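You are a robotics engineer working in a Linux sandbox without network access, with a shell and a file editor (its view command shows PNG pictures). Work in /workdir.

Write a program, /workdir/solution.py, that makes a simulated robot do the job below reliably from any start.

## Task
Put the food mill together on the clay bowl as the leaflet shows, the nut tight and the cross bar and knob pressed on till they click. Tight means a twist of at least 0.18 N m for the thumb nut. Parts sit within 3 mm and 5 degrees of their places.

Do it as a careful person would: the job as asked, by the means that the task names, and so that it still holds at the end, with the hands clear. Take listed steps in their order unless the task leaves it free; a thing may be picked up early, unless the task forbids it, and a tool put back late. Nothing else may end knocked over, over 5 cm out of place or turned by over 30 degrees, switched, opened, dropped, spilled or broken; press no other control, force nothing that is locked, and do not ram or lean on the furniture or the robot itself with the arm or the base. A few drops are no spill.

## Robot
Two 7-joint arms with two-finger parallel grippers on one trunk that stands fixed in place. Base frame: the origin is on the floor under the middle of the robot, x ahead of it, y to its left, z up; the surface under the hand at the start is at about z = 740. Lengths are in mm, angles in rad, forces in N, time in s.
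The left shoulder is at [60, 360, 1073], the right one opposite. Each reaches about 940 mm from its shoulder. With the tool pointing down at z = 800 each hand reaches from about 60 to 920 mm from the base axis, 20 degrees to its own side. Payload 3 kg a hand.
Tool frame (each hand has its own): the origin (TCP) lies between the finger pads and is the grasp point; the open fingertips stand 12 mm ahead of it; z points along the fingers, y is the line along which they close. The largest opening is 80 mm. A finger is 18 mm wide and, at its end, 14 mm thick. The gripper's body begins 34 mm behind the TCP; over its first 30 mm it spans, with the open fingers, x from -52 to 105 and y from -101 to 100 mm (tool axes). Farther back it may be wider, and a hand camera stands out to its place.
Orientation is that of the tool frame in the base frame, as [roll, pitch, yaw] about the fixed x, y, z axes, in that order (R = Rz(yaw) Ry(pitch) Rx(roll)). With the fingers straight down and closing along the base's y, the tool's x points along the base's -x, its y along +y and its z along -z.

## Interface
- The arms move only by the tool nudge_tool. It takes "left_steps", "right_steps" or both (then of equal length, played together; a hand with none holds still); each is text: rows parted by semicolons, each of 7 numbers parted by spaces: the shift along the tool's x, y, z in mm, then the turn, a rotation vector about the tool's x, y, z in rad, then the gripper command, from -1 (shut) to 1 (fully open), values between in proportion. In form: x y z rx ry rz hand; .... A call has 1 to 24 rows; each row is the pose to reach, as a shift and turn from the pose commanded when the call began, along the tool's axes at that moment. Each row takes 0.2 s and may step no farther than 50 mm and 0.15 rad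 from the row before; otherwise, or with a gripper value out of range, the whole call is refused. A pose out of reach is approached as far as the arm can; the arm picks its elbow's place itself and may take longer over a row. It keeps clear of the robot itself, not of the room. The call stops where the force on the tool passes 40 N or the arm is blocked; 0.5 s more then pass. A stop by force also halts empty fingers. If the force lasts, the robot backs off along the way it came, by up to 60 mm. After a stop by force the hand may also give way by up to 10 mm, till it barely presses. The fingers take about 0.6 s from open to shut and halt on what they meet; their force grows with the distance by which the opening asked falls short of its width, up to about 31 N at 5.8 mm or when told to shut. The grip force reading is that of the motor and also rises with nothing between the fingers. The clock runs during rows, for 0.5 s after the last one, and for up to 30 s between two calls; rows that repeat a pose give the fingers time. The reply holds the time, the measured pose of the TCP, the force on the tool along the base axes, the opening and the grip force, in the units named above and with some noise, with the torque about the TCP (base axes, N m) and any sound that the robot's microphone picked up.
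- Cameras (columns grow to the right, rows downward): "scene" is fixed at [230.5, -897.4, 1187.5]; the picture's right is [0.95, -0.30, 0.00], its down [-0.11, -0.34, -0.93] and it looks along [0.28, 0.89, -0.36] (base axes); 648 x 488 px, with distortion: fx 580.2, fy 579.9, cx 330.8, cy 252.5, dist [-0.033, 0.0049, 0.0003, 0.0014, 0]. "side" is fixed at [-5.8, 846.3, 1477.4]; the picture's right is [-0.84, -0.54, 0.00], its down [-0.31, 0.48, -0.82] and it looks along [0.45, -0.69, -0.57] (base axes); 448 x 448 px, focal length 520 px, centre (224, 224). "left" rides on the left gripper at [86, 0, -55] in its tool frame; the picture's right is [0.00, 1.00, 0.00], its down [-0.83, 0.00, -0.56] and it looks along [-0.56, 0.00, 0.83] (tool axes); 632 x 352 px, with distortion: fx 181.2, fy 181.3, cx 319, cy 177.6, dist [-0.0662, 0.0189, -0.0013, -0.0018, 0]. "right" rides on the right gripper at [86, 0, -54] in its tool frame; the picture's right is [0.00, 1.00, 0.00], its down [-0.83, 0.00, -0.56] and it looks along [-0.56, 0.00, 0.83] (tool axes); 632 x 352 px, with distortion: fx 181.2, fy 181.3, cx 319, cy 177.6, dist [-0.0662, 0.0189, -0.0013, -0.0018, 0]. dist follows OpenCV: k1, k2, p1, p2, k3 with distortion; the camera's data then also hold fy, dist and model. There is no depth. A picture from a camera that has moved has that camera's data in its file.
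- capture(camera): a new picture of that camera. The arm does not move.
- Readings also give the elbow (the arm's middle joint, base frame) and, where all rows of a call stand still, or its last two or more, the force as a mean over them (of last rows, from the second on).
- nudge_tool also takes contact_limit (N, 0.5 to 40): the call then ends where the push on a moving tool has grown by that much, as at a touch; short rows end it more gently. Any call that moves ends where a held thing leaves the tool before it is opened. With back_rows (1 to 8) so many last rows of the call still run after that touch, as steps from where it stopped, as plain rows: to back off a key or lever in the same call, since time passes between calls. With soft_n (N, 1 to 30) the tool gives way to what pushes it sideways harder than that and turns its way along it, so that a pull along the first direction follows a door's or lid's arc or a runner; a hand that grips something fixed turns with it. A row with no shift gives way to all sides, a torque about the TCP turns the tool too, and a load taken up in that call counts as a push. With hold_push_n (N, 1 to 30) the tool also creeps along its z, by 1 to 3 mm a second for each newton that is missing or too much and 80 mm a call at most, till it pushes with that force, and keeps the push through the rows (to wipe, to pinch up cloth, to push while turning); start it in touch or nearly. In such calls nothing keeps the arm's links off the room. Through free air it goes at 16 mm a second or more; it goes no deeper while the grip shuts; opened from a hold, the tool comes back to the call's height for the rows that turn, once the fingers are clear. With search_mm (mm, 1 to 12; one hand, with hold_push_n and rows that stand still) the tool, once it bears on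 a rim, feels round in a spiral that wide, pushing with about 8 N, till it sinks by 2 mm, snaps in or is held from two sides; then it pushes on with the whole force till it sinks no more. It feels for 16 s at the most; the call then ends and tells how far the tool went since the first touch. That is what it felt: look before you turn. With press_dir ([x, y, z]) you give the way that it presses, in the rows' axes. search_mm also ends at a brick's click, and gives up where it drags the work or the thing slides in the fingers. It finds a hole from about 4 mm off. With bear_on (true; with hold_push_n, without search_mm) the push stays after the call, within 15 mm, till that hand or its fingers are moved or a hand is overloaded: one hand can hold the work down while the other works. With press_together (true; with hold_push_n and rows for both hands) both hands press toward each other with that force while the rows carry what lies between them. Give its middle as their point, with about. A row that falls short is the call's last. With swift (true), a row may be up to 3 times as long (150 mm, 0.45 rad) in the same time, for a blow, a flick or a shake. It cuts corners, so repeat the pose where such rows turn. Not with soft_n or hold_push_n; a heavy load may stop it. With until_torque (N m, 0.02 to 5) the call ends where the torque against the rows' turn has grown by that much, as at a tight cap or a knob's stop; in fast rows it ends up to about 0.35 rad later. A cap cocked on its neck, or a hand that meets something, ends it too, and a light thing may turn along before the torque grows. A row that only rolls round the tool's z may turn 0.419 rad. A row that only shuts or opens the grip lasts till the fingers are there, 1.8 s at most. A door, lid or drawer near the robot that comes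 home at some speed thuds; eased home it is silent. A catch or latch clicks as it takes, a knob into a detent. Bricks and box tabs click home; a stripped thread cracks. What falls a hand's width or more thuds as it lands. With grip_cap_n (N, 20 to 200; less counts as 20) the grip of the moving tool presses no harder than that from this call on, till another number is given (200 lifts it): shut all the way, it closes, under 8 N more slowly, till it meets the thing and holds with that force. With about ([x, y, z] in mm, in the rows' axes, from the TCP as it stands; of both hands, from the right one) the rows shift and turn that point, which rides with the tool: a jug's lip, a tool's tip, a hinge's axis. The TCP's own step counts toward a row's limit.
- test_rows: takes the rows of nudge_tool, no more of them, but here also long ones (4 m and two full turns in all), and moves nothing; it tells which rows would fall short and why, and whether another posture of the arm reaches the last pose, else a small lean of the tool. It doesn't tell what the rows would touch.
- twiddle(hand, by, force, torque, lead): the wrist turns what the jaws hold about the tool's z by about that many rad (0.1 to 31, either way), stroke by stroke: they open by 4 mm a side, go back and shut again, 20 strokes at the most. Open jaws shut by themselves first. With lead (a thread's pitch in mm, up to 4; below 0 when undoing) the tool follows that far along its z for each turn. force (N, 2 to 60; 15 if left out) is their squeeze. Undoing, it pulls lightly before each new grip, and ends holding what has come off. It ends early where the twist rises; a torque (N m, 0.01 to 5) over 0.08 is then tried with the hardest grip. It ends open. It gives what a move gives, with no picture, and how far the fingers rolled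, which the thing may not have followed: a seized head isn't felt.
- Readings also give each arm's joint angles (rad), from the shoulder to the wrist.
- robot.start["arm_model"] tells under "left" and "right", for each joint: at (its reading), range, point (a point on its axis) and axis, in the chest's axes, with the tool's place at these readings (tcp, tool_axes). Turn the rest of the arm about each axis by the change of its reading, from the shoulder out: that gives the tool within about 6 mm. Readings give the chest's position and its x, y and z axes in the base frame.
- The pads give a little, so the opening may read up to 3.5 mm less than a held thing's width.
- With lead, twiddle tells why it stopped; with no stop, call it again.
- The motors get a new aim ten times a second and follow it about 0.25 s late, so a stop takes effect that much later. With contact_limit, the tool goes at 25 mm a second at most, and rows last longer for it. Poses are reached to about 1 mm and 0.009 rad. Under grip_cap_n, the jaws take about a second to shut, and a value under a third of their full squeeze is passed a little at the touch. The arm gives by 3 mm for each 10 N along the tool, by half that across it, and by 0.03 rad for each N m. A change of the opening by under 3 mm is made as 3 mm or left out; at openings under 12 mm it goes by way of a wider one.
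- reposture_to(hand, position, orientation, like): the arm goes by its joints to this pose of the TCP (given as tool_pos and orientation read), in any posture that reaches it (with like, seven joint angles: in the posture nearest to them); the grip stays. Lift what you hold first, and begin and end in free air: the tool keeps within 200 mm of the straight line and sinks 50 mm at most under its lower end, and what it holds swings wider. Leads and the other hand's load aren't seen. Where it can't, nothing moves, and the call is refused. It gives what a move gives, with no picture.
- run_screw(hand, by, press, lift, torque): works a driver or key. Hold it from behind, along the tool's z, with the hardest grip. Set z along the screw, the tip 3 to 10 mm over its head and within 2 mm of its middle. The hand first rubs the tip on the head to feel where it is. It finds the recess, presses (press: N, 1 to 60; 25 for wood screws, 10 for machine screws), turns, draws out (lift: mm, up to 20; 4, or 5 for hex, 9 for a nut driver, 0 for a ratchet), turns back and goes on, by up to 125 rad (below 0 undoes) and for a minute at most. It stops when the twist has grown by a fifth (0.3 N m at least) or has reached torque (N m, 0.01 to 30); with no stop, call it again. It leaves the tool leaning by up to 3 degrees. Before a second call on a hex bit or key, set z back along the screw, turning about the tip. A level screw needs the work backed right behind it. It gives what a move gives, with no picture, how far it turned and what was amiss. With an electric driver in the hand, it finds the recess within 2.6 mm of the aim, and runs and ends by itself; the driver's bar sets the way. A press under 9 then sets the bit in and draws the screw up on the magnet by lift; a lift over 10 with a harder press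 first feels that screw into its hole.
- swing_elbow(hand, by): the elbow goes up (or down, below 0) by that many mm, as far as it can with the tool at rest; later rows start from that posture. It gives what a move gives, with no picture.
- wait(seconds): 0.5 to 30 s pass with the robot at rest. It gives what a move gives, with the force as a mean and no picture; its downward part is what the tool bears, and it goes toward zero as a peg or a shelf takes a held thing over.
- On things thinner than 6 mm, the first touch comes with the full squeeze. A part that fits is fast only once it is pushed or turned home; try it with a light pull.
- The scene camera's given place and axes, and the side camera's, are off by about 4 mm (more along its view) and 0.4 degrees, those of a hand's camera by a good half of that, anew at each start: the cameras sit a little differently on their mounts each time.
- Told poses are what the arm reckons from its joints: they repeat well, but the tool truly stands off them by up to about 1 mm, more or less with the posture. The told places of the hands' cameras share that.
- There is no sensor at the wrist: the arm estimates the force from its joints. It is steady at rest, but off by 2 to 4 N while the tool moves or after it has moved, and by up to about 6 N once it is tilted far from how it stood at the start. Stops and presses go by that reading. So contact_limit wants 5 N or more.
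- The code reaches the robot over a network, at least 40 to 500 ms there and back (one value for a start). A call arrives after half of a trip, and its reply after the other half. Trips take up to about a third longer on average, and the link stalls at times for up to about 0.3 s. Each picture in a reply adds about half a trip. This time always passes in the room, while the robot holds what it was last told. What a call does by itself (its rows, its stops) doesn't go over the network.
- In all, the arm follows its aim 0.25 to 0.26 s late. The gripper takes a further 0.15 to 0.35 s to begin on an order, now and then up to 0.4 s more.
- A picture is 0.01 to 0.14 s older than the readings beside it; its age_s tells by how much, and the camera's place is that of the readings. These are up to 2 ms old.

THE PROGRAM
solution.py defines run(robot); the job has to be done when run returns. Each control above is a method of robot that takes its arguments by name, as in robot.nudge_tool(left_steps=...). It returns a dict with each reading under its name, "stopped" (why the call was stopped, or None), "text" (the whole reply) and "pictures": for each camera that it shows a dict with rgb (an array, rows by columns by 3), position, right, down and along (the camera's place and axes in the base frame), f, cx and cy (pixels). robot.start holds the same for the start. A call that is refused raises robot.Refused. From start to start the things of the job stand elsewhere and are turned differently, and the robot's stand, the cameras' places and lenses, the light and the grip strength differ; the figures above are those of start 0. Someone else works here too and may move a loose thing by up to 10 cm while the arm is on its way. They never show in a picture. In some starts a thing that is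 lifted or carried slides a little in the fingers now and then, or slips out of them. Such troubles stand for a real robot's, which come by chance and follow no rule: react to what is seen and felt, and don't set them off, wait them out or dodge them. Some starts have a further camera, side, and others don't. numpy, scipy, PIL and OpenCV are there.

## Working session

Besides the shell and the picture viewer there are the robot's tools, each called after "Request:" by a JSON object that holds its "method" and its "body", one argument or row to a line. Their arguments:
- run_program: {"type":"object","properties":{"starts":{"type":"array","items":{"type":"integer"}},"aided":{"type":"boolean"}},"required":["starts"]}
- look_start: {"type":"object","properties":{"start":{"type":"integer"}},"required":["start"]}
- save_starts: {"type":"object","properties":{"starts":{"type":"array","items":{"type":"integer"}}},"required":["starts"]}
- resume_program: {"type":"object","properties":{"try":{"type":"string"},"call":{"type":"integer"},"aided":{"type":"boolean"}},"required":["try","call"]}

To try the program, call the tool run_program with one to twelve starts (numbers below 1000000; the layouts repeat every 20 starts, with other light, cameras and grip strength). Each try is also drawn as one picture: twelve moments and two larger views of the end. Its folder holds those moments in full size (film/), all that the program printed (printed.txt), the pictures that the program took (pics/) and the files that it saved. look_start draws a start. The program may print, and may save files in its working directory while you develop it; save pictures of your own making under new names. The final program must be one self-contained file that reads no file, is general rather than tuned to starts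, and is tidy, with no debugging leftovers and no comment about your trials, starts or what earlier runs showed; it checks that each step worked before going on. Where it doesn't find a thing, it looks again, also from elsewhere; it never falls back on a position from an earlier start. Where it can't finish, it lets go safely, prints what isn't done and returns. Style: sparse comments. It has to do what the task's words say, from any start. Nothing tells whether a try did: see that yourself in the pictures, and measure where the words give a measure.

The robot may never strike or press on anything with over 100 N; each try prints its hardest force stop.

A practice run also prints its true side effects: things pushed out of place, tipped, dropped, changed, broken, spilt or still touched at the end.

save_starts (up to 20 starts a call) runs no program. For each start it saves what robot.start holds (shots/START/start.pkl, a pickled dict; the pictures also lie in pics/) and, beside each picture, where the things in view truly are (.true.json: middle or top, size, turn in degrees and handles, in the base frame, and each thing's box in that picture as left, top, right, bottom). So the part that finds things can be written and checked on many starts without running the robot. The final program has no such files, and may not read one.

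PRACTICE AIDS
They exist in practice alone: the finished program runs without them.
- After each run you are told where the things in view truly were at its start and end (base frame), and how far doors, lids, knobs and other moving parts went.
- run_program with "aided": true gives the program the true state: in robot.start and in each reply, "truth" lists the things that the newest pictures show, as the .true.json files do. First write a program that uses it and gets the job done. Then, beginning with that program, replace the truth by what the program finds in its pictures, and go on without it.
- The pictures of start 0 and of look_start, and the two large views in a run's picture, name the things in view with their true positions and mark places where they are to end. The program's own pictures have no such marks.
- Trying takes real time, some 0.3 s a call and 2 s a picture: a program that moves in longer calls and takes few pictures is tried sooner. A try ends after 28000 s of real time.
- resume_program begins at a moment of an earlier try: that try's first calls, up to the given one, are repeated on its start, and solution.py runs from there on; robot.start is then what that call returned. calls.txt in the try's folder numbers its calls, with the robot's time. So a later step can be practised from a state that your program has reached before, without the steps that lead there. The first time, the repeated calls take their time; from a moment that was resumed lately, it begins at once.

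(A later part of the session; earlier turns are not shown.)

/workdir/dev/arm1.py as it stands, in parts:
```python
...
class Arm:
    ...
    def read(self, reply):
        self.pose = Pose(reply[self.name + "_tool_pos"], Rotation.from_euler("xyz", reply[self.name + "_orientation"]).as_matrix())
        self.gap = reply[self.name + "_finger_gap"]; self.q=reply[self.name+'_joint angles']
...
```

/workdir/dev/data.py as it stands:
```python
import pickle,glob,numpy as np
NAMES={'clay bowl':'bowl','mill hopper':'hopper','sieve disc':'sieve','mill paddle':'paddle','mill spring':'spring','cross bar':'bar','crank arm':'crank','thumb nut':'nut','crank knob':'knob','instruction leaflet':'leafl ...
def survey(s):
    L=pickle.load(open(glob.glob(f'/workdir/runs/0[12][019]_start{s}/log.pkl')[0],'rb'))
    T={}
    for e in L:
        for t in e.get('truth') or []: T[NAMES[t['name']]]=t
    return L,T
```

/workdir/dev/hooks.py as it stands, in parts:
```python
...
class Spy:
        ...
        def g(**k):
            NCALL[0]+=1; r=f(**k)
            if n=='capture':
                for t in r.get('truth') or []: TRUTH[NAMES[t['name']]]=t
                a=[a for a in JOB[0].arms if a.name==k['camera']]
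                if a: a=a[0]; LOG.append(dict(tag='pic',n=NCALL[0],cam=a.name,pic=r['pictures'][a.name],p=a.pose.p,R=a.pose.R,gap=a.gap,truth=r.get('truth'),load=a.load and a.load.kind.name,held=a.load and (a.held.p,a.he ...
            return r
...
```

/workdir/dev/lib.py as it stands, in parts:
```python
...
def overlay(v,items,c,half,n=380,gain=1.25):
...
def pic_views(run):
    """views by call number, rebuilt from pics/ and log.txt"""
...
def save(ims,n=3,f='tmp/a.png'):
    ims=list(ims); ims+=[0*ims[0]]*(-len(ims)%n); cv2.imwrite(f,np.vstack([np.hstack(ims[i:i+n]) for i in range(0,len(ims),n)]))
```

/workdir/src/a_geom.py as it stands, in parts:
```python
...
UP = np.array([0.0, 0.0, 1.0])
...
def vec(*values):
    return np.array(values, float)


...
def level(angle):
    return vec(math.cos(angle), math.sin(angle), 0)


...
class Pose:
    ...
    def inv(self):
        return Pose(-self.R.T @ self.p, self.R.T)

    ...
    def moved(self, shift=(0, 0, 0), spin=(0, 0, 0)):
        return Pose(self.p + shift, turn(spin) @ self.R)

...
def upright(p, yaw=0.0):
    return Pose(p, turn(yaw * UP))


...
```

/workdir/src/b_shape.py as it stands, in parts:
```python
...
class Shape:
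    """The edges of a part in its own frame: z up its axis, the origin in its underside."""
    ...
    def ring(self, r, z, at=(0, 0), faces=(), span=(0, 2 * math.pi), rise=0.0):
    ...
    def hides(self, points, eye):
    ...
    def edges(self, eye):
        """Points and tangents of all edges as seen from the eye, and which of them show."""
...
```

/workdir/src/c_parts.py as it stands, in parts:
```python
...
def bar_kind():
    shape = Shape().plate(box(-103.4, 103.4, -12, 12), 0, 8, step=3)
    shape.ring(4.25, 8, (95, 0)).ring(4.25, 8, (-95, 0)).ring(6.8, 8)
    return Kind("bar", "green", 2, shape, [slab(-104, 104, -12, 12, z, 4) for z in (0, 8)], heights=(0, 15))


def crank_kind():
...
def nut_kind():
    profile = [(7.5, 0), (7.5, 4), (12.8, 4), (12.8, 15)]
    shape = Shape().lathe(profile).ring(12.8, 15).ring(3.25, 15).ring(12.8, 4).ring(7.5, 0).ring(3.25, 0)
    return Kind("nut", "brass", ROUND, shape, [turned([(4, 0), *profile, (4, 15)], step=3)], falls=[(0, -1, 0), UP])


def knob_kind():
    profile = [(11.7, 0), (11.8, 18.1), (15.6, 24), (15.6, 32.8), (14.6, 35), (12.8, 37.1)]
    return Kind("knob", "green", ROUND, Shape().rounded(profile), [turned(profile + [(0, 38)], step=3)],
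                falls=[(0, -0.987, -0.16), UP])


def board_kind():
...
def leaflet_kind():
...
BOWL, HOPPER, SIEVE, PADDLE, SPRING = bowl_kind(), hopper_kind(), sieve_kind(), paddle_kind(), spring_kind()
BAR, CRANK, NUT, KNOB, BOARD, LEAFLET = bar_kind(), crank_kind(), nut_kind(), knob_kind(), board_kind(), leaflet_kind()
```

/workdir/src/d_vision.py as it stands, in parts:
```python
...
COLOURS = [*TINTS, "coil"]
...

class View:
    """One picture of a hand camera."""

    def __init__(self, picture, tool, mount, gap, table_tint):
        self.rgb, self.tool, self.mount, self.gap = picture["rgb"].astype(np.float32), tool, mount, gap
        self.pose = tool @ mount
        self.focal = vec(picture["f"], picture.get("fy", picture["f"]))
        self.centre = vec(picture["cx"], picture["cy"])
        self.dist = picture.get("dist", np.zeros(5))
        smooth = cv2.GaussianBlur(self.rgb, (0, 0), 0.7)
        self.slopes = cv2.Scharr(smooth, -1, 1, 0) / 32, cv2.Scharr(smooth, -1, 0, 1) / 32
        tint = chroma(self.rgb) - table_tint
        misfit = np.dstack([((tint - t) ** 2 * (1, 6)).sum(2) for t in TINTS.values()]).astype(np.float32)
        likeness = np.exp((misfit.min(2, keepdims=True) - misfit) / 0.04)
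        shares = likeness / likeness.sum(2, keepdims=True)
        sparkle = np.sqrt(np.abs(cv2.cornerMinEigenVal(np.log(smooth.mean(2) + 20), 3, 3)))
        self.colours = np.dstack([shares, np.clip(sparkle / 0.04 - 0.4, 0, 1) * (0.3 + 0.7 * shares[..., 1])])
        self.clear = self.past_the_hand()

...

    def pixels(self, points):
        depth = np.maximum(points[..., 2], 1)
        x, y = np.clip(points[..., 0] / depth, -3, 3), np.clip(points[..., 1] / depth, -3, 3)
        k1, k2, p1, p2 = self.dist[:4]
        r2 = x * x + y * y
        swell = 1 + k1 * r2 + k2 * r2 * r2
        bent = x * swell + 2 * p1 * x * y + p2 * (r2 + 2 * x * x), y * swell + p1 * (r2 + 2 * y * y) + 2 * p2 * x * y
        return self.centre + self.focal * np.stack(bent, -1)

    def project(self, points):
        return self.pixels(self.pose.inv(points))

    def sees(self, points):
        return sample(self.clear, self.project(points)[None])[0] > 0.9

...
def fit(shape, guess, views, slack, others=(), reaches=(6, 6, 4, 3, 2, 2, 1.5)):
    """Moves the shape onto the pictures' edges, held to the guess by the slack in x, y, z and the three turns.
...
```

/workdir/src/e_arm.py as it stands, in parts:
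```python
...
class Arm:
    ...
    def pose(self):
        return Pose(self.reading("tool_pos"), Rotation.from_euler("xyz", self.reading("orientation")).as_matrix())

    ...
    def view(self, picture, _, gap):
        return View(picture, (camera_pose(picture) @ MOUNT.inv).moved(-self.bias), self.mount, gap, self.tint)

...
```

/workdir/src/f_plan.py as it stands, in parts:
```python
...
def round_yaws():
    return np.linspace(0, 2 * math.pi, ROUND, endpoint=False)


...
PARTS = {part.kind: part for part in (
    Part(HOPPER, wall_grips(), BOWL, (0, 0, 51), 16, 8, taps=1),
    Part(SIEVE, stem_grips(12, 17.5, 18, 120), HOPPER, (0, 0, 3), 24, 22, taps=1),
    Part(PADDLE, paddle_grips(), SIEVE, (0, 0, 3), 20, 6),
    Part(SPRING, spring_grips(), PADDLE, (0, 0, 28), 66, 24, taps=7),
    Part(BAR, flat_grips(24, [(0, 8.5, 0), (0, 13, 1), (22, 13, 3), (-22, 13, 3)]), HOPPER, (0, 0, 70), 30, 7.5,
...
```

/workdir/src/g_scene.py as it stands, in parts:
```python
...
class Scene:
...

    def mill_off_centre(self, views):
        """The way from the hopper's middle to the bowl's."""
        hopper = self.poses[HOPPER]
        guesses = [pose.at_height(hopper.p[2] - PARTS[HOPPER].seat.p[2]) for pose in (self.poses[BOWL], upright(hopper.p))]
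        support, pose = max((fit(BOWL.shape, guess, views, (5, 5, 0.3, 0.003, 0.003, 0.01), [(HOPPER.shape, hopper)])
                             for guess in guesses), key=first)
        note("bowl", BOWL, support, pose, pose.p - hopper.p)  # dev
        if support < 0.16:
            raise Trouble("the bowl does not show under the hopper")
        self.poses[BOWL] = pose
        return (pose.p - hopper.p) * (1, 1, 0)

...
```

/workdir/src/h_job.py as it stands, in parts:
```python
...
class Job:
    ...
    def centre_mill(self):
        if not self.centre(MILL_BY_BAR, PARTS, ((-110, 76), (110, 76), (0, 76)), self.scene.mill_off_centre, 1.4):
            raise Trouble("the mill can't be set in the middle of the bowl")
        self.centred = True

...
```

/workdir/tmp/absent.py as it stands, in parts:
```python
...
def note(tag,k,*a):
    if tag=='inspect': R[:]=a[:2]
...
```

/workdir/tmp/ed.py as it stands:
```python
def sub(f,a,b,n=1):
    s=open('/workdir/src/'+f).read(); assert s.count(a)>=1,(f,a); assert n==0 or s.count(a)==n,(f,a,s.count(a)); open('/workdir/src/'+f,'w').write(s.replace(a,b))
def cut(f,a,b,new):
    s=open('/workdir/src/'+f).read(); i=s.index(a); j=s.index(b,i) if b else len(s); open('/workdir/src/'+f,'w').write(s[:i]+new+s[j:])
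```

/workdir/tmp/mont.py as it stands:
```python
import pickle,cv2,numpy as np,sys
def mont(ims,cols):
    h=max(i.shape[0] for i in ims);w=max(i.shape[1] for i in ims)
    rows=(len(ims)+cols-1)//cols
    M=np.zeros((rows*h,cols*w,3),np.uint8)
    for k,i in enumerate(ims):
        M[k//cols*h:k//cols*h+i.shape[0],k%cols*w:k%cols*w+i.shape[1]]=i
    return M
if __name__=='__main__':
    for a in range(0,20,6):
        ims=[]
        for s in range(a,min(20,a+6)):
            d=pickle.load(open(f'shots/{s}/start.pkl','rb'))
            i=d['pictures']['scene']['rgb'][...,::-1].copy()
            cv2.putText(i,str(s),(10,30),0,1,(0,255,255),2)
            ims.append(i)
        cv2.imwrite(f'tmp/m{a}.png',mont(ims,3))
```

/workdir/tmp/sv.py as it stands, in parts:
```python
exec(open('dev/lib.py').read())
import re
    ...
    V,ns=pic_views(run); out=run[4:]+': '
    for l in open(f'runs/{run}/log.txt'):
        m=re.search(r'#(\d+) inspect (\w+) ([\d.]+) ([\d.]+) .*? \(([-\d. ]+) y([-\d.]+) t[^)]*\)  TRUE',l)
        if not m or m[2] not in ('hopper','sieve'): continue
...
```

```bash
cd /workdir && for r in runs/032_*; do echo $r; grep -v '^      \.' $r/log.txt | grep -A30 -E "inspect knob" | grep -E "bowl|grasp|mill|off" | cut -c1-150; done
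```

```text
runs/032_start26
 874.7 #545 mill hopper 0.57 (635.2 18.9 791.3 y103.9 t-0.0,-0.1)  TRUE(634.8 19.7 791 y104 t0)
 874.7 #545 bowl bowl 0.44 (638.3 16.4 740.4 y-0.0 t0.2,-0.3) [3.07 -2.51 -50.99]  TRUE(638.0 17.0 740 y-89 t0)
 874.7 #545 off bar [3.07 -2.51 -0.00]  TRUE(635.0 19.0 861 y-76 t0)
 878.2 #548 grasp bar (648.5 -34.8 874.8 y104.1 t-0.0,-0.0)  TRUE(635.0 19.0 861 y-76 t0)
 892.3 #560 mill hopper 0.58 (638.2 15.7 791.6 y104.0 t-0.1,0.0)  TRUE(637.8 16.7 791 y104 t0)
 892.3 #560 bowl bowl 0.43 (638.3 16.1 740.6 y0.0 t-0.0,-0.0) [0.12 0.35 -51.03]  TRUE(638.0 17.0 740 y-89 t0)
 892.3 #560 off bar [0.12 0.35 -0.00]  TRUE(638.0 16.0 861 y-76 t0)
runs/032_start42
 995.9 #614 mill hopper 0.56 (522.4 49.0 791.9 y80.1 t0.0,0.0)  TRUE(522.1 50.4 791 y80 t0)
 995.9 #614 bowl bowl 0.32 (524.2 50.0 740.9 y-3.4 t0.2,-0.4) [1.84 1.05 -51.02]  TRUE(527.0 48.0 740 y-93 t0)
 995.9 #614 off bar [1.84 1.05 -0.00]  TRUE(522.0 50.0 861 y-100 t0)
 999.1 #617 grasp bar (512.1 -4.7 875.4 y79.2 t-0.0,-0.0)  TRUE(522.0 50.0 861 y-100 t0)
1012.7 #629 mill hopper 0.56 (523.7 49.7 791.8 y79.4 t0.1,-0.0)  TRUE(523.1 50.4 791 y80 t0)
1012.7 #629 bowl bowl 0.31 (524.7 50.8 740.8 y-3.4 t0.2,-0.5) [1.05 1.08 -51.02]  TRUE(527.0 48.0 740 y-93 t0)
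1012.7 #629 off bar [1.05 1.08 -0.00]  TRUE(523.0 51.0 861 y-100 t0)
1016.9 #633 grasp bar (512.7 -3.9 875.3 y78.6 t-0.0,-0.0)  TRUE(523.0 51.0 861 y-100 t0)
1030.6 #645 mill hopper 0.57 (524.6 50.3 791.9 y78.9 t0.1,0.1)  TRUE(524.3 51.1 791 y79 t0)
1030.6 #645 bowl bowl 0.31 (524.8 50.2 740.9 y-0.0 t-0.0,-0.0) [0.23 -0.11 -51.01]  TRUE(526.0 48.0 740 y-93 t0)
1030.6 #645 off bar [0.23 -0.11 -0.00]  TRUE(524.0 51.0 861 y-101 t0)
runs/032_start46
1061.2 #626 mill hopper 0.57 (636.6 18.0 792.2 y103.9 t0.0,0.1)  TRUE(636.8 18.7 791 y104 t0)
1061.2 #626 bowl bowl 0.31 (639.9 19.9 741.2 y0.0 t0.2,-0.1) [3.36 1.88 -51.04]  TRUE(638.0 16.0 740 y-89 t0)
1061.2 #626 off bar [3.36 1.88 -0.00]  TRUE(637.0 18.0 861 y-76 t0)
1063.8 #628 grasp bar (649.8 -35.5 875.7 y104.0 t-0.0,-0.0)  TRUE(637.0 18.0 861 y-76 t0)
1078.6 #640 mill hopper 0.55 (639.4 19.5 792.2 y104.0 t0.1,0.1)  TRUE(639.8 19.7 791 y104 t0)
1078.6 #640 bowl bowl 0.29 (639.8 19.5 741.2 y0.0 t0.2,-0.1) [0.32 -0.01 -50.99]  TRUE(638.0 16.0 740 y-89 t0)
1078.6 #640 off bar [0.32 -0.01 -0.00]  TRUE(640.0 20.0 861 y-76 t0)
runs/032_start47
 940.6 #583 mill hopper 0.46 (770.9 57.9 791.4 y-107.5 t-0.2,0.0)  TRUE(770.6 57.6 791 y-107 t0)
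 940.6 #583 bowl bowl 0.35 (768.6 61.7 740.4 y-0.0 t-0.1,-0.0) [-2.26 3.77 -51.01]  TRUE(768.0 62.0 740 y75 t0)
 940.6 #583 off bar [-2.26 3.77 -0.00]  TRUE(770.0 58.0 861 y73 t0)
 944.8 #587 grasp bar (787.3 110.1 874.9 y-107.7 t-0.0,-0.0)  TRUE(770.0 58.0 861 y73 t0)
 957.9 #599 mill hopper 0.48 (769.5 61.5 791.4 y-107.7 t-0.2,0.0)  TRUE(768.6 61.6 791 y-107 t0)
 957.9 #599 bowl bowl 0.33 (768.7 61.7 740.4 y-0.0 t0.0,0.0) [-0.82 0.16 -51.01]  TRUE(768.0 62.0 740 y75 t0)
 957.9 #599 off bar [-0.82 0.16 -0.00]  TRUE(769.0 61.0 861 y73 t0)
runs/032_start57
 936.9 #535 mill hopper 0.44 (588.7 162.5 791.9 y-90.4 t0.4,-0.0)  TRUE(589.5 161.7 791 y-89 t0)
 936.9 #535 bowl bowl 0.35 (587.3 161.4 740.9 y0.0 t0.0,0.0) [-1.44 -1.02 -51.03]  TRUE(590.0 163.0 740 y-91 t0)
 936.9 #535 off bar [-1.44 -1.02 -0.00]  TRUE(590.0 162.0 861 y-89 t0)
 939.7 #537 grasp bar (589.1 217.4 875.4 y-90.8 t-0.0,-0.0)  TRUE(590.0 162.0 861 y-89 t0)
 956.1 #549 mill hopper 0.46 (586.2 161.1 791.8 y-90.9 t0.5,0.1)  TRUE(587.5 160.7 791 y-89 t0)
 956.1 #549 bowl bowl 0.34 (586.8 161.6 740.7 y-0.0 t0.0,0.0) [0.56 0.45 -51.07]  TRUE(590.0 163.0 740 y-91 t0)
 956.1 #549 off bar [0.56 0.45 -0.00]  TRUE(588.0 161.0 861 y-89 t0)
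```

```bash
cd /workdir && for r in runs/032_*; do echo $r; grep -v '^      \.' $r/log.txt | grep -E "off paddle|TROUBLE|SLIP|press" | cut -c1-150;  echo "   bar taps: $(grep -c 'down bar' $r/log.txt) crank $(grep -c 'down crank' $r/log.txt) nut $(grep -c 'down nut' $r/log.txt) knob $(grep -c 'down knob' $r/log.txt) pad $(grep -c 'down paddle' $r/log.txt)";  grep "inspect" $r/log.txt | awk '{printf "%s %s/%s  ",substr($4,1,3),$5,$6} END{print ""}'; done
```

```text
runs/032_start26
 307.4 #139 off paddle [1.17 -0.57 -0.00]  TRUE(636.0 18.0 797 y-75 t0)
 325.3 #155 off paddle [-0.11 0.64 -0.00]  TRUE(638.0 16.0 797 y-74 t0)
 424.6 #220 press 14  (637.9 15.1 876.0 y105.3 t-0.2,-0.1) 
 427.2 #221 press 18  (638.0 15.1 876.0 y105.3 t-0.2,-0.1) 
 430.0 #222 press 22 heard: snap (637.8 14.9 874.6 y105.3 t-0.3,-0.1) 
 859.1 #531 press 14  (620.6 86.6 907.4 y103.7 t-0.1,0.3) 
 862.0 #532 press 18 heard: snap (620.7 87.0 906.4 y103.7 t-0.1,0.3) 
   bar taps: 6 crank 1 nut 1 knob 1 pad 1
hop 0.71/1.45  sie 0.74/0.74  pad 0.60/0.61  spr 0.58/0.91  bar 0.66/1.49  cra 0.72/0.96  nut 0.79/1.63  nut 0.75/1.64  kno 0.59/1.42  
runs/032_start42
 231.6 #91 TROUBLE the sieve slipped out of the fingers 
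 231.6 #91 SLIP sieve (342.9 299.1 765.9 y-0.4 t0.8,0.3)  TRUE(342.0 299.0 740 y175 t0)
 336.3 #163 off paddle [1.16 0.13 -0.00]  TRUE(533.0 32.0 797 y-95 t0)
 359.2 #180 off paddle [-0.24 -0.72 -0.00]  TRUE(535.0 33.0 797 y-95 t0)
 452.9 #237 press 14 heard: snap (534.6 31.4 874.2 y-94.9 t-0.3,-0.3) 
 819.8 #515 TROUBLE the nut is not on its stud 
 977.8 #600 press 14 heard: snap (536.5 116.1 908.8 y170.1 t-24.8,3.9) 
   bar taps: 1 crank 1 nut 1 knob 1 pad 1
hop 0.59/1.08  sie 0.70/0.70  pad 0.56/0.57  spr 0.43/0.75  bar 0.59/1.40  cra 0.61/0.88  nut 0.74/1.60  nut 0.80/1.70  nut 0.81/1.68  kno 0.57/1.26  
runs/032_start46
 323.1 #142 off paddle [1.77 0.53 -0.00]  TRUE(636.0 15.0 797 y-75 t0)
 342.2 #158 off paddle [-0.70 -0.05 -0.00]  TRUE(639.0 16.0 797 y-75 t0)
 371.6 #173 TROUBLE the spring slipped out of the fingers 
 371.6 #173 SLIP spring (698.4 -160.0 811.1 y47.0 t0.1,-0.1)  TRUE(683.0 -313.0 740 y-28 t0)
 485.9 #245 press 14 heard: snap (638.4 16.0 873.9 y104.2 t-0.2,0.1) 
 517.2 #265 TROUBLE the crank slipped out of the fingers 
 517.2 #265 SLIP crank (655.6 -122.9 766.6 y-22.5 t0.1,0.3)  TRUE(656.0 -122.8 740 y-23 t0)
 655.7 #339 TROUBLE the nut slipped out of the fingers 
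 655.7 #339 SLIP nut (786.7 -271.3 790.2 y27.6 t-0.1,0.4)  TRUE(797.0 -389.0 740 y-118 t0)
1047.9 #613 press 14 heard: snap (620.5 85.4 908.1 y104.2 t-0.5,-0.0) 
   bar taps: 1 crank 1 nut 1 knob 1 pad 1
hop 0.70/1.48  sie 0.78/0.78  pad 0.60/0.61  spr 0.55/0.87  bar 0.63/1.45  cra 0.55/0.77  nut 0.71/1.61  nut 0.77/1.64  kno 0.59/1.46  
runs/032_start47
 234.2 #123 off paddle [0.17 1.03 -0.00]  TRUE(770.0 58.0 797 y-108 t0)
 260.1 #139 off paddle [-0.57 -1.00 -0.00]  TRUE(771.0 60.0 797 y-108 t0)
 276.2 #154 off paddle [-0.18 -0.38 -0.00]  TRUE(771.0 59.0 797 y-108 t0)
 381.4 #216 press 14  (771.3 59.0 875.8 y-106.4 t3.3,11.2) 
 384.4 #217 press 18  (771.3 59.4 875.7 y-106.4 t3.0,11.3) 
 387.5 #218 press 22  (771.5 59.5 875.7 y-106.5 t3.1,11.2) 
 390.9 #219 press 26  (771.5 59.3 875.7 y-106.6 t3.1,11.1) 
 394.3 #220 press 30  (771.0 58.9 875.1 y-106.6 t3.0,10.8) 
 394.3 #220 TROUBLE the bar did not click 
 467.9 #255 press 14 heard: snap (770.9 58.6 874.5 y73.4 t-0.3,-0.4) 
 916.2 #568 press 14  (752.6 -8.5 908.3 y27.4 t-7.5,-6.1) 
 919.0 #569 press 18 heard: snap (753.1 -8.6 906.2 y27.6 t-7.5,-6.1) 
   bar taps: 2 crank 1 nut 1 knob 1 pad 1
hop 0.58/1.26  sie 0.72/0.72  pad 0.57/0.59  spr 0.39/0.73  bar 0.55/1.44  cra 0.63/0.85  nut 0.69/1.59  nut 0.63/1.50  kno 0.44/1.18  
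runs/032_start57
 239.3 #117 off paddle [0.85 -0.35 -0.00]  TRUE(590.0 162.0 797 y-89 t0)
 344.0 #178 press 14 heard: snap (590.6 161.0 874.0 y90.5 t-0.3,0.2) 
 917.0 #521 press 14  (588.2 93.6 907.9 y-149.3 t-1.8,1.6) 
 919.4 #522 press 18 heard: snap (588.9 93.2 906.8 y-149.3 t-1.6,1.4) 
   bar taps: 1 crank 1 nut 1 knob 1 pad 1
hop 0.71/1.28  sie 0.71/0.71  pad 0.66/0.61  spr 0.66/1.03  bar 0.63/1.49  cra 0.65/0.90  nut 0.70/1.57  nut 0.75/1.62  kno 0.50/1.15  
```

```bash
cd /workdir && cat > tmp/bw.py <<'E'
exec(open('dev/lib.py').read())
ims=[]
for run,n,hp,hy,bp in (('032_start46',626,(636.6,18,792.2),103.9,(639.9,19.9,741.2)),('032_start57',535,(588.7,162.5,791.9),-90.4,(587.3,161.4,740.9))):
    V,ns=pic_views(run); i=ns.index(n)
    for m in ns[i-2:i+1]:
        v=V(m); hop=upright(hp,np.radians(hy)); b=upright(bp)
        im=overlay(v,[],vec(*bp)+80*UP,135,520)
        Pn,T,ok=BOWL.shape.edges(b.inv(v.pose.p)); W=b(Pn[ok]); W=W[v.sees(W)&~HOPPER.shape.hides(hop.inv(W),hop.inv(v.pose.p))]
        c=vec(*bp)+80*UP; u,w=v.project(c); h=135*181/v.pose.inv(c)[2]; s=260/h
        for a,bb in v.project(W): cv2.circle(im,(int(round((u+h-a)*s)),int(round((w+h-bb)*s))),1,(0,255,0),-1)
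        ims.append(im)
save(ims,3)
E
python3 tmp/bw.py
```

```text
(no output)
```

View /workdir/tmp/a.png

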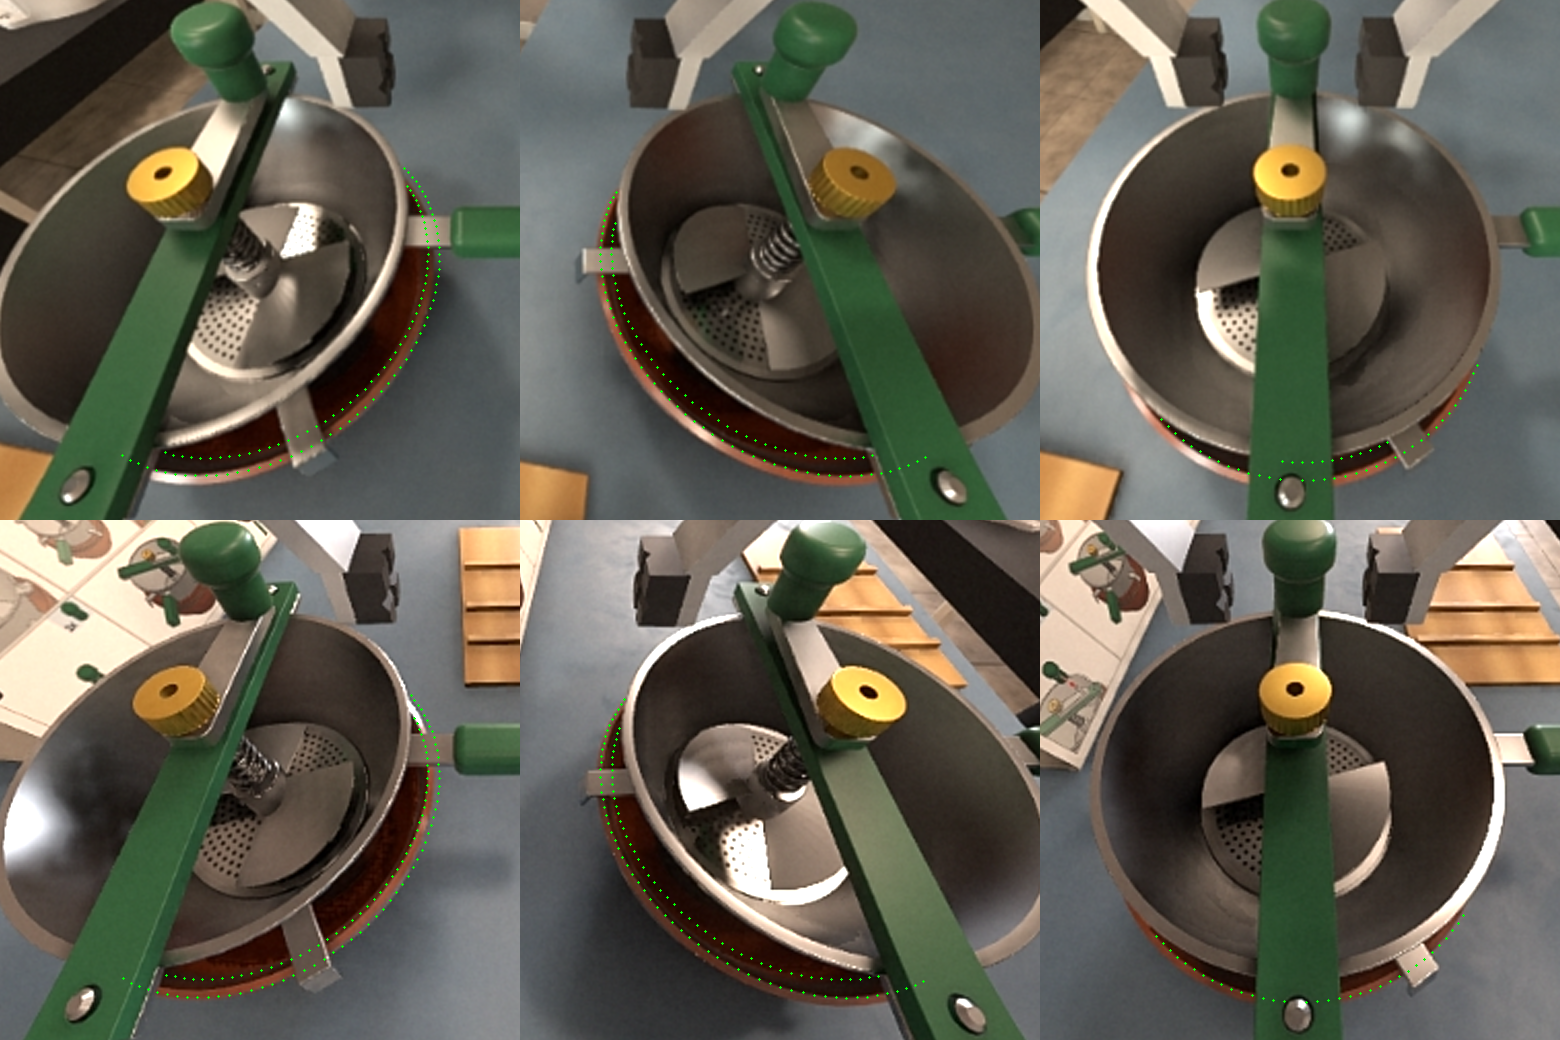

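```bash
cd /workdir && cat > tmp/bw2.py <<'E'
exec(open('dev/lib.py').read())
import re
D=[]
for run in sorted(glob.glob('runs/03[012]_*')):
    run=run[5:]; L=[l for l in open(f'runs/{run}/log.txt') if not l.startswith('      .')]
    if not any('bowl bowl' in l for l in L): continue
    V,ns=pic_views(run)
    for a,l in zip(L,L[1:]):
        if 'bowl bowl' not in l: continue
        n=int(l.split('#')[1].split()[0]); i=ns.index(n); views=[V(m) for m in ns[i-2:i+1]]
        f=lambda s:[list(map(float,(x[0]+' '+x[1]).split())) for x in re.findall(r'\(([-\d. ]+) y([-\d.]+) t',s)]
        (h,th),(b,tb)=f(a),f(l); D.append((run,n,views,h,th,b,tb))
    V.cache_clear()
OUT=Shape().ring(95.1,79.5)
def against(view,colour):
    v=copy.copy(view); s=cv2.GaussianBlur(np.dstack([100*view.colours[...,COLOURS.index(colour)]]*3),(0,0),.7)
    v.slopes=cv2.Scharr(s,-1,1,0)/32,cv2.Scharr(s,-1,0,1)/32; return v
sl=(5,5,.3,.003,.003,.01)
for run,n,views,h,th,b,tb in D:
    hop=upright(h[:3],np.radians(h[3])); true=vec(*tb[:2])-th[:2]; oth=[(HOPPER.shape,hop)]; g=upright(hop.p-51*UP)
    err=lambda r:'%.2f(%+.1f %+.1f)'%(r[0],*((r[1].p-hop.p)[:2]-true))
    multi=max((fit(BOWL.shape,g.moved(r*level(a)),views,sl,oth,(4,3,2,2,1.5)) for r,a in [(0,0)]+[(4,a) for a in round_yaws()[::4]]),key=first)
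    tv=[against(v,'table') for v in views]
    c=fit(OUT,g,tv,sl,oth,(10,8,6,4,3,2)); c2=fit(BOWL.shape,c[1],views,sl,oth,(2,1.5,1.5)); c3=fit(OUT,c[1],views,sl,oth,(2,1.5,1.5))
    print(run,n,'old(%+.1f %+.1f)'%tuple(vec(*b[:2])-h[:2]-true),'multi',err(multi),'col',err(c),'col+',err(c2),'out',err(c3),flush=True)
E
python3 tmp/bw2.py
```

```text
030_start1 574 old(+0.1 -0.4) multi 0.28(+2.0 +2.7) col 0.31(-0.1 -2.0) col+ 0.20(-0.6 -2.0) out 0.42(+0.1 -0.5)
030_start1 590 old(+0.2 -0.1) multi 0.33(+2.8 +2.6) col 0.33(-0.3 -1.6) col+ 0.18(-0.2 -2.0) out 0.38(+0.4 -0.4)
030_start24 610 old(+0.1 -0.2) multi 0.34(+0.1 -0.5) col 0.35(-0.3 +0.6) col+ 0.34(+0.1 -0.6) out 0.52(+0.1 -0.6)
030_start24 626 old(+0.3 +0.4) multi 0.33(+0.3 +0.4) col 0.31(+1.1 +1.2) col+ 0.33(+0.3 +0.4) out 0.50(+0.3 +0.4)
031_start0 551 old(+0.7 -0.4) multi 0.42(+0.7 -0.7) col 0.33(-0.0 +0.4) col+ 0.42(+0.7 -0.7) out 0.63(+0.7 -0.8)
031_start0 567 old(+0.9 +0.2) multi 0.42(+0.9 +0.2) col 0.40(+0.3 +1.1) col+ 0.43(+0.9 +0.2) out 0.62(+0.9 +0.1)
031_start16 556 old(+0.2 +0.4) multi 0.38(+0.4 +0.4) col 0.41(+0.0 -0.7) col+ 0.38(+0.4 +0.5) out 0.60(+0.4 +0.5)
031_start16 571 old(-0.4 -0.3) multi 0.39(-0.1 -0.3) col 0.39(-0.7 -1.4) col+ 0.39(-0.1 -0.2) out 0.61(-0.1 -0.3)
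031_start33 578 old(-0.4 -0.1) multi 0.33(-1.1 -0.2) col 0.36(-1.2 +1.2) col+ 0.33(-1.2 -0.2) out 0.53(-1.1 -0.2)
031_start33 594 old(+1.4 +3.3) multi 0.33(+0.7 +3.3) col 0.34(+0.5 +4.6) col+ 0.32(+0.5 +3.3) out 0.50(+0.5 +3.3)
031_start33 610 old(+0.1 -0.2) multi 0.34(-0.7 -0.2) col 0.38(-1.9 +1.1) col+ 0.34(-1.0 -0.2) out 0.52(-0.8 -0.3)
031_start33 625 old(-0.3 -0.5) multi 0.30(-1.0 -0.5) col 0.31(-1.2 +0.9) col+ 0.30(-1.1 -0.5) out 0.49(-1.1 -0.5)
031_start35 536 old(-0.9 +1.1) multi 0.42(-0.5 +0.8) col 0.38(-0.5 -0.5) col+ 0.42(-0.5 +0.8) out 0.65(-0.5 +0.8)
031_start35 552 old(+0.1 +0.2) multi 0.42(+0.1 +0.2) col 0.41(-0.2 -1.0) col+ 0.42(+0.1 +0.3) out 0.64(+0.1 +0.3)
032_start26 545 old(-0.1 +0.2) multi 0.45(+0.2 -0.2) col 0.34(+0.5 -1.3) col+ 0.44(+0.2 -0.1) out 0.65(+0.2 -0.1)
032_start26 560 old(-0.1 +0.1) multi 0.42(-0.1 +0.1) col 0.37(-0.1 -1.1) col+ 0.43(-0.1 +0.1) out 0.59(+0.0 +0.1)
032_start42 614 old(-3.1 +3.4) multi 0.31(-2.7 +2.5) col 0.43(+0.4 -0.9) col+ 0.45(+0.1 +0.3) out 0.65(+0.1 +0.3)
032_start42 629 old(-2.9 +3.5) multi 0.46(-0.4 -0.4) col 0.41(-0.1 -1.6) col+ 0.46(-0.4 -0.4) out 0.68(-0.4 -0.4)
032_start42 645 old(-1.5 +3.0) multi 0.42(+0.6 +0.0) col 0.42(+0.6 -1.1) col+ 0.43(+0.7 +0.1) out 0.65(+0.7 +0.1)
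032_start46 626 old(+2.1 +4.6) multi 0.31(+0.9 -1.7) col 0.34(+0.6 +0.0) col+ 0.39(+0.3 +1.3) out 0.61(+0.3 +1.3)
032_start46 640 old(+2.2 +3.7) multi 0.41(+0.7 +0.4) col 0.36(+0.7 -0.8) col+ 0.41(+0.7 +0.5) out 0.65(+0.7 +0.5)
032_start47 583 old(+0.3 -0.6) multi 0.35(+0.2 -0.6) col 0.56(+0.1 +0.6) col+ 0.35(+0.3 -0.7) out 0.55(+0.3 -0.7)
032_start47 599 old(-0.2 -0.2) multi 0.33(-0.2 -0.2) col 0.45(-0.5 +1.0) col+ 0.33(-0.2 -0.3) out 0.49(-0.2 -0.3)
032_start57 535 old(-1.9 -2.4) multi 0.36(-1.8 -2.5) col 0.36(+1.0 +0.3) col+ 0.26(+0.4 +0.1) out 0.37(+0.8 -0.0)
032_start57 549 old(-1.9 -1.8) multi 0.34(-1.9 -1.8) col 0.35(+1.4 +0.5) col+ 0.30(+1.0 +0.0) out 0.40(+1.1 -0.0)
```

```bash
cd /workdir && python3 - <<'E'
exec(open('tmp/ed.py').read())
sub('d_vision.py','''    def pixels(self, points):
''','''    def silhouettes(self):
        """The same picture with no edges but those between the table and other things."""
        view, table = copy.copy(self), cv2.GaussianBlur(np.dstack([100 * self.colours[..., 0]] * 3), (0, 0), 0.7)
        view.slopes = slopes(table)
        return view

    def pixels(self, points):
''')
sub('d_vision.py','self.slopes = cv2.Scharr(smooth, -1, 1, 0) / 32, cv2.Scharr(smooth, -1, 0, 1) / 32','self.slopes = slopes(smooth)')
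sub('d_vision.py','''class View:
''','''def slopes(image):
    return cv2.Scharr(image, -1, 1, 0) / 32, cv2.Scharr(image, -1, 0, 1) / 32


class View:
''')
cut('g_scene.py','    def mill_off_centre(self, views):','        note("bowl"','''    def mill_off_centre(self, views):
        """The way from the hopper's middle to the bowl's. The silhouette tells the rim's outer edge from its inner."""
        hopper = self.poses[HOPPER]
        slack, others = (5, 5, 0.3, 0.003, 0.003, 0.01), [(HOPPER.shape, hopper)]
        pose = upright(hopper.p - PARTS[HOPPER].seat.p)
        pose = fit(BOWL_SILHOUETTE, pose, [view.silhouettes() for view in views], slack, others, (10, 8, 6, 4, 3, 2))[1]
        support, pose = fit(BOWL_RIM, pose, views, slack, others, (2, 1.5, 1.5))
''')
sub('g_scene.py','if support < 0.16:','if support < 0.2:')
sub('c_parts.py','''BAR, CRANK, NUT, KNOB, BOARD, LEAFLET = bar_kind(), crank_kind(), nut_kind(), knob_kind(), board_kind(), leaflet_kind()
''','''BAR, CRANK, NUT, KNOB, BOARD, LEAFLET = bar_kind(), crank_kind(), nut_kind(), knob_kind(), board_kind(), leaflet_kind()
BOWL_RIM, BOWL_SILHOUETTE = Shape().ring(95.1, 79.5), Shape().ring(96.1, 79.5)
''')
sub('h_job.py','self.scene.mill_off_centre, 1.4)','self.scene.mill_off_centre, 1.2)')
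E
grep -v '^      \.' runs/032_start42/log.txt | sed -n '/inspect crank/,/inspect knob/p' | cut -c1-170
```

```text
 512.8 #275 inspect crank 0.61 0.88 (535.5 29.6 871.5 y85.5 t0.0,0.0) (535.3 29.1 872.2 y85.6 t-0.2,1.5)  TRUE(534.6 30.4 869 y86 t1)
 512.8 #275 options nut 163 [[2.10 right] [2.10 right]] 
 525.6 #283 search nut 1.24 (536.2 -307.8 740.4 y-0.0 t-0.2,-0.0)  TRUE(537.0 -308.0 740 y138 t0)
 527.9 #284 grasp nut (536.1 -307.9 754.4 y-0.0 t-0.2,-0.0)  TRUE(537.0 -308.0 740 y138 t0)
 543.5 #294 hold nut (-0.8 0.0 14.1 y0.0 t0.1,-0.0) [0.84 (-0.8 0.0 14.4 y0.0 t0.9,0.0)] [0.84 (-0.8 0.0 14.4 y0.0 t1.0,0.1)] 
 543.5 #294 mill hopper 0.59 (535.4 30.3 791.8 y84.8 t-0.1,0.0)  TRUE(534.7 31.7 791 y85 t0)
 543.5 #294 refine paddle 0.64 (535.5 29.6 797.5 y-94.4 t0.1,0.1)  TRUE(535.0 30.0 797 y-95 t0)
 543.5 #294 seat nut (535.7 29.7 885.5 y84.8 t0.0,0.0) (535.6 28.6 899.8 y84.8 t-0.1,-0.8)  TRUE(535.0 30.0 915 y-137 t0)
 549.1 #298 down nut [0.00 0.00 0.00] -0.10  TRUE(535.0 30.0 915 y-137 t0)
 554.6 #304 mill hopper 0.61 (535.4 30.4 791.8 y84.8 t-0.1,0.1)  TRUE(534.7 31.7 791 y85 t0)
 554.6 #304 inspect nut 0.74 1.60 (535.7 29.7 885.4 y84.8 t0.0,0.0) (535.4 30.0 885.2 y84.8 t-0.7,-0.3)  TRUE(535.0 31.0 885 y-137 t0)
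 589.6 #321 stroke 1 [0.01 0.03] 12.60 
 595.6 #326 stroke 2 [0.04 0.01] 12.60 
 602.0 #331 stroke 3 [0.01 0.01] 12.60 
 608.3 #336 stroke 4 [0.03 0.03] 12.60 
 614.7 #341 stroke 5 [0.01 0.03] 12.60 
 621.2 #346 stroke 6 [0.02 0.03] 12.60 
 628.0 #351 stroke 7 [0.02 0.00] 12.60 
 634.4 #356 stroke 8 [0.01 0.02] 12.60 
 640.5 #361 stroke 9 [0.02 -0.01] 12.60 
 649.6 #369 stroke 10 [-0.02 0.00] 7.20 
 657.1 #376 stroke 11 [-0.00 -0.00] 7.20 
 664.8 #383 stroke 12 [0.05 -0.00] 7.20 
 672.7 #390 stroke 13 [-0.04 0.00] 7.20 
 680.5 #397 stroke 14 [0.01 -0.03] 7.20 
 689.1 #404 stroke 15 [0.06 0.08] 7.20 
 696.8 #411 stroke 16 [-0.01 0.01] 7.20 
 705.0 #418 stroke 17 [0.00 -0.01] 7.20 
 713.0 #425 stroke 18 [0.05 0.00] 7.20 
 722.1 #432 stroke 19 [0.03 -0.00] 7.20 
 732.5 #439 stroke 20 [-0.01 0.01] 7.20 
 740.4 #446 stroke 21 [0.03 -0.02] 7.20 
 750.6 #453 stroke 22 [-0.02 -0.05] 7.20 
 758.1 #460 stroke 23 [-0.01 -0.04] 7.20 
 766.7 #467 stroke 24 [0.05 0.02] 7.20 
 773.4 #473 stroke 25 [0.21] 7.20 
 780.9 #480 stroke 26 [0.07 0.19 0.32] 13.00 
 791.2 #491 stroke 27 [0.09 0.09 0.11 0.13 0.11 0.19 0.16 0.21] 13.00 
 803.1 #501 stroke 28 [0.04 -0.04 0.20 0.22 0.23 0.26 0.30] 13.00 
 811.4 #508 stroke 29 [0.12 -0.06 0.26 0.28] 13.00 
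 817.3 #513 stroke 30 [0.26 0.01] 13.00 
 819.8 #515 TROUBLE the nut is not on its stud 
 850.6 #527 mill hopper 0.55 (524.9 47.0 791.8 y81.5 t-0.0,0.0)  TRUE(525.9 47.9 791 y82 t0)
 850.6 #527 inspect nut 0.80 1.70 (525.2 46.3 885.4 y81.5 t0.0,0.0) (525.9 46.5 878.9 y81.5 t-0.9,-0.3)  TRUE(526.0 47.0 879 y62 t0)
 883.5 #544 stroke 1 [0.16] 13.00 
 890.7 #551 stroke 2 [0.25 0.12 -0.03 0.32] 13.00 
 897.9 #558 stroke 3 [0.27 0.16 -0.05 0.29] 13.00 
 903.0 #562 stroke 4 [0.29] 13.00 
 929.5 #573 mill hopper 0.65 (520.6 48.9 792.0 y80.0 t0.0,0.1)  TRUE(522.1 50.4 791 y80 t0)
 929.5 #573 inspect nut 0.81 1.68 (520.9 48.2 879.7 y80.0 t0.0,0.0) (520.4 50.0 879.8 y80.0 t-0.7,-0.1)  TRUE(521.0 51.0 879 y63 t0)
 929.5 #573 options knob 62 [[5.20 right] [5.20 right]] 
 941.1 #581 search knob 1.27 (326.0 -454.0 740.6 y0.0 t0.1,-0.0)  TRUE(326.0 -454.0 740 y-103 t0)
 945.3 #584 grasp knob (326.1 -454.0 769.5 y-15.0 t24.2,-6.5)  TRUE(326.0 -454.0 740 y-103 t0)
 967.9 #595 hold knob (-0.4 0.0 29.0 y-15.0 t-0.1,-0.0) [0.65 (-0.1 0.1 28.7 y-15.0 t0.1,0.1)] [0.63 (-0.3 0.2 28.6 y-15.0 t-0.6,0.5)] 
 967.9 #595 mill hopper 0.55 (522.9 49.2 791.7 y80.3 t0.0,0.2)  TRUE(522.1 50.4 791 y80 t0)
 967.9 #595 refine crank 0.45 (521.7 48.4 871.4 y77.6 t0.0,0.0)  TRUE(521.4 51.2 871 y77 t0)
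 967.9 #595 seat knob (536.3 114.8 879.4 y-174.7 t0.0,0.0) (536.4 114.8 908.1 y170.2 t-24.4,4.1)  TRUE(530.0 115.0 915 y82 t1)
 975.3 #599 down knob [0.00 0.00 0.00] 2.00  TRUE(530.0 115.0 915 y82 t1)
 977.8 #600 press 14 heard: snap (536.5 116.1 908.8 y170.1 t-24.8,3.9) 
 983.7 #606 mill hopper 0.60 (523.0 49.4 791.9 y80.8 t-0.0,-0.0)  TRUE(522.1 50.4 791 y80 t0)
 983.7 #606 inspect knob 0.57 1.26 (535.7 115.1 879.6 y-174.2 t0.0,0.0) (537.7 114.8 880.8 y-174.2 t-0.3,-0.3)  TRUE(537.0 115.0 879 y82 t0)
```

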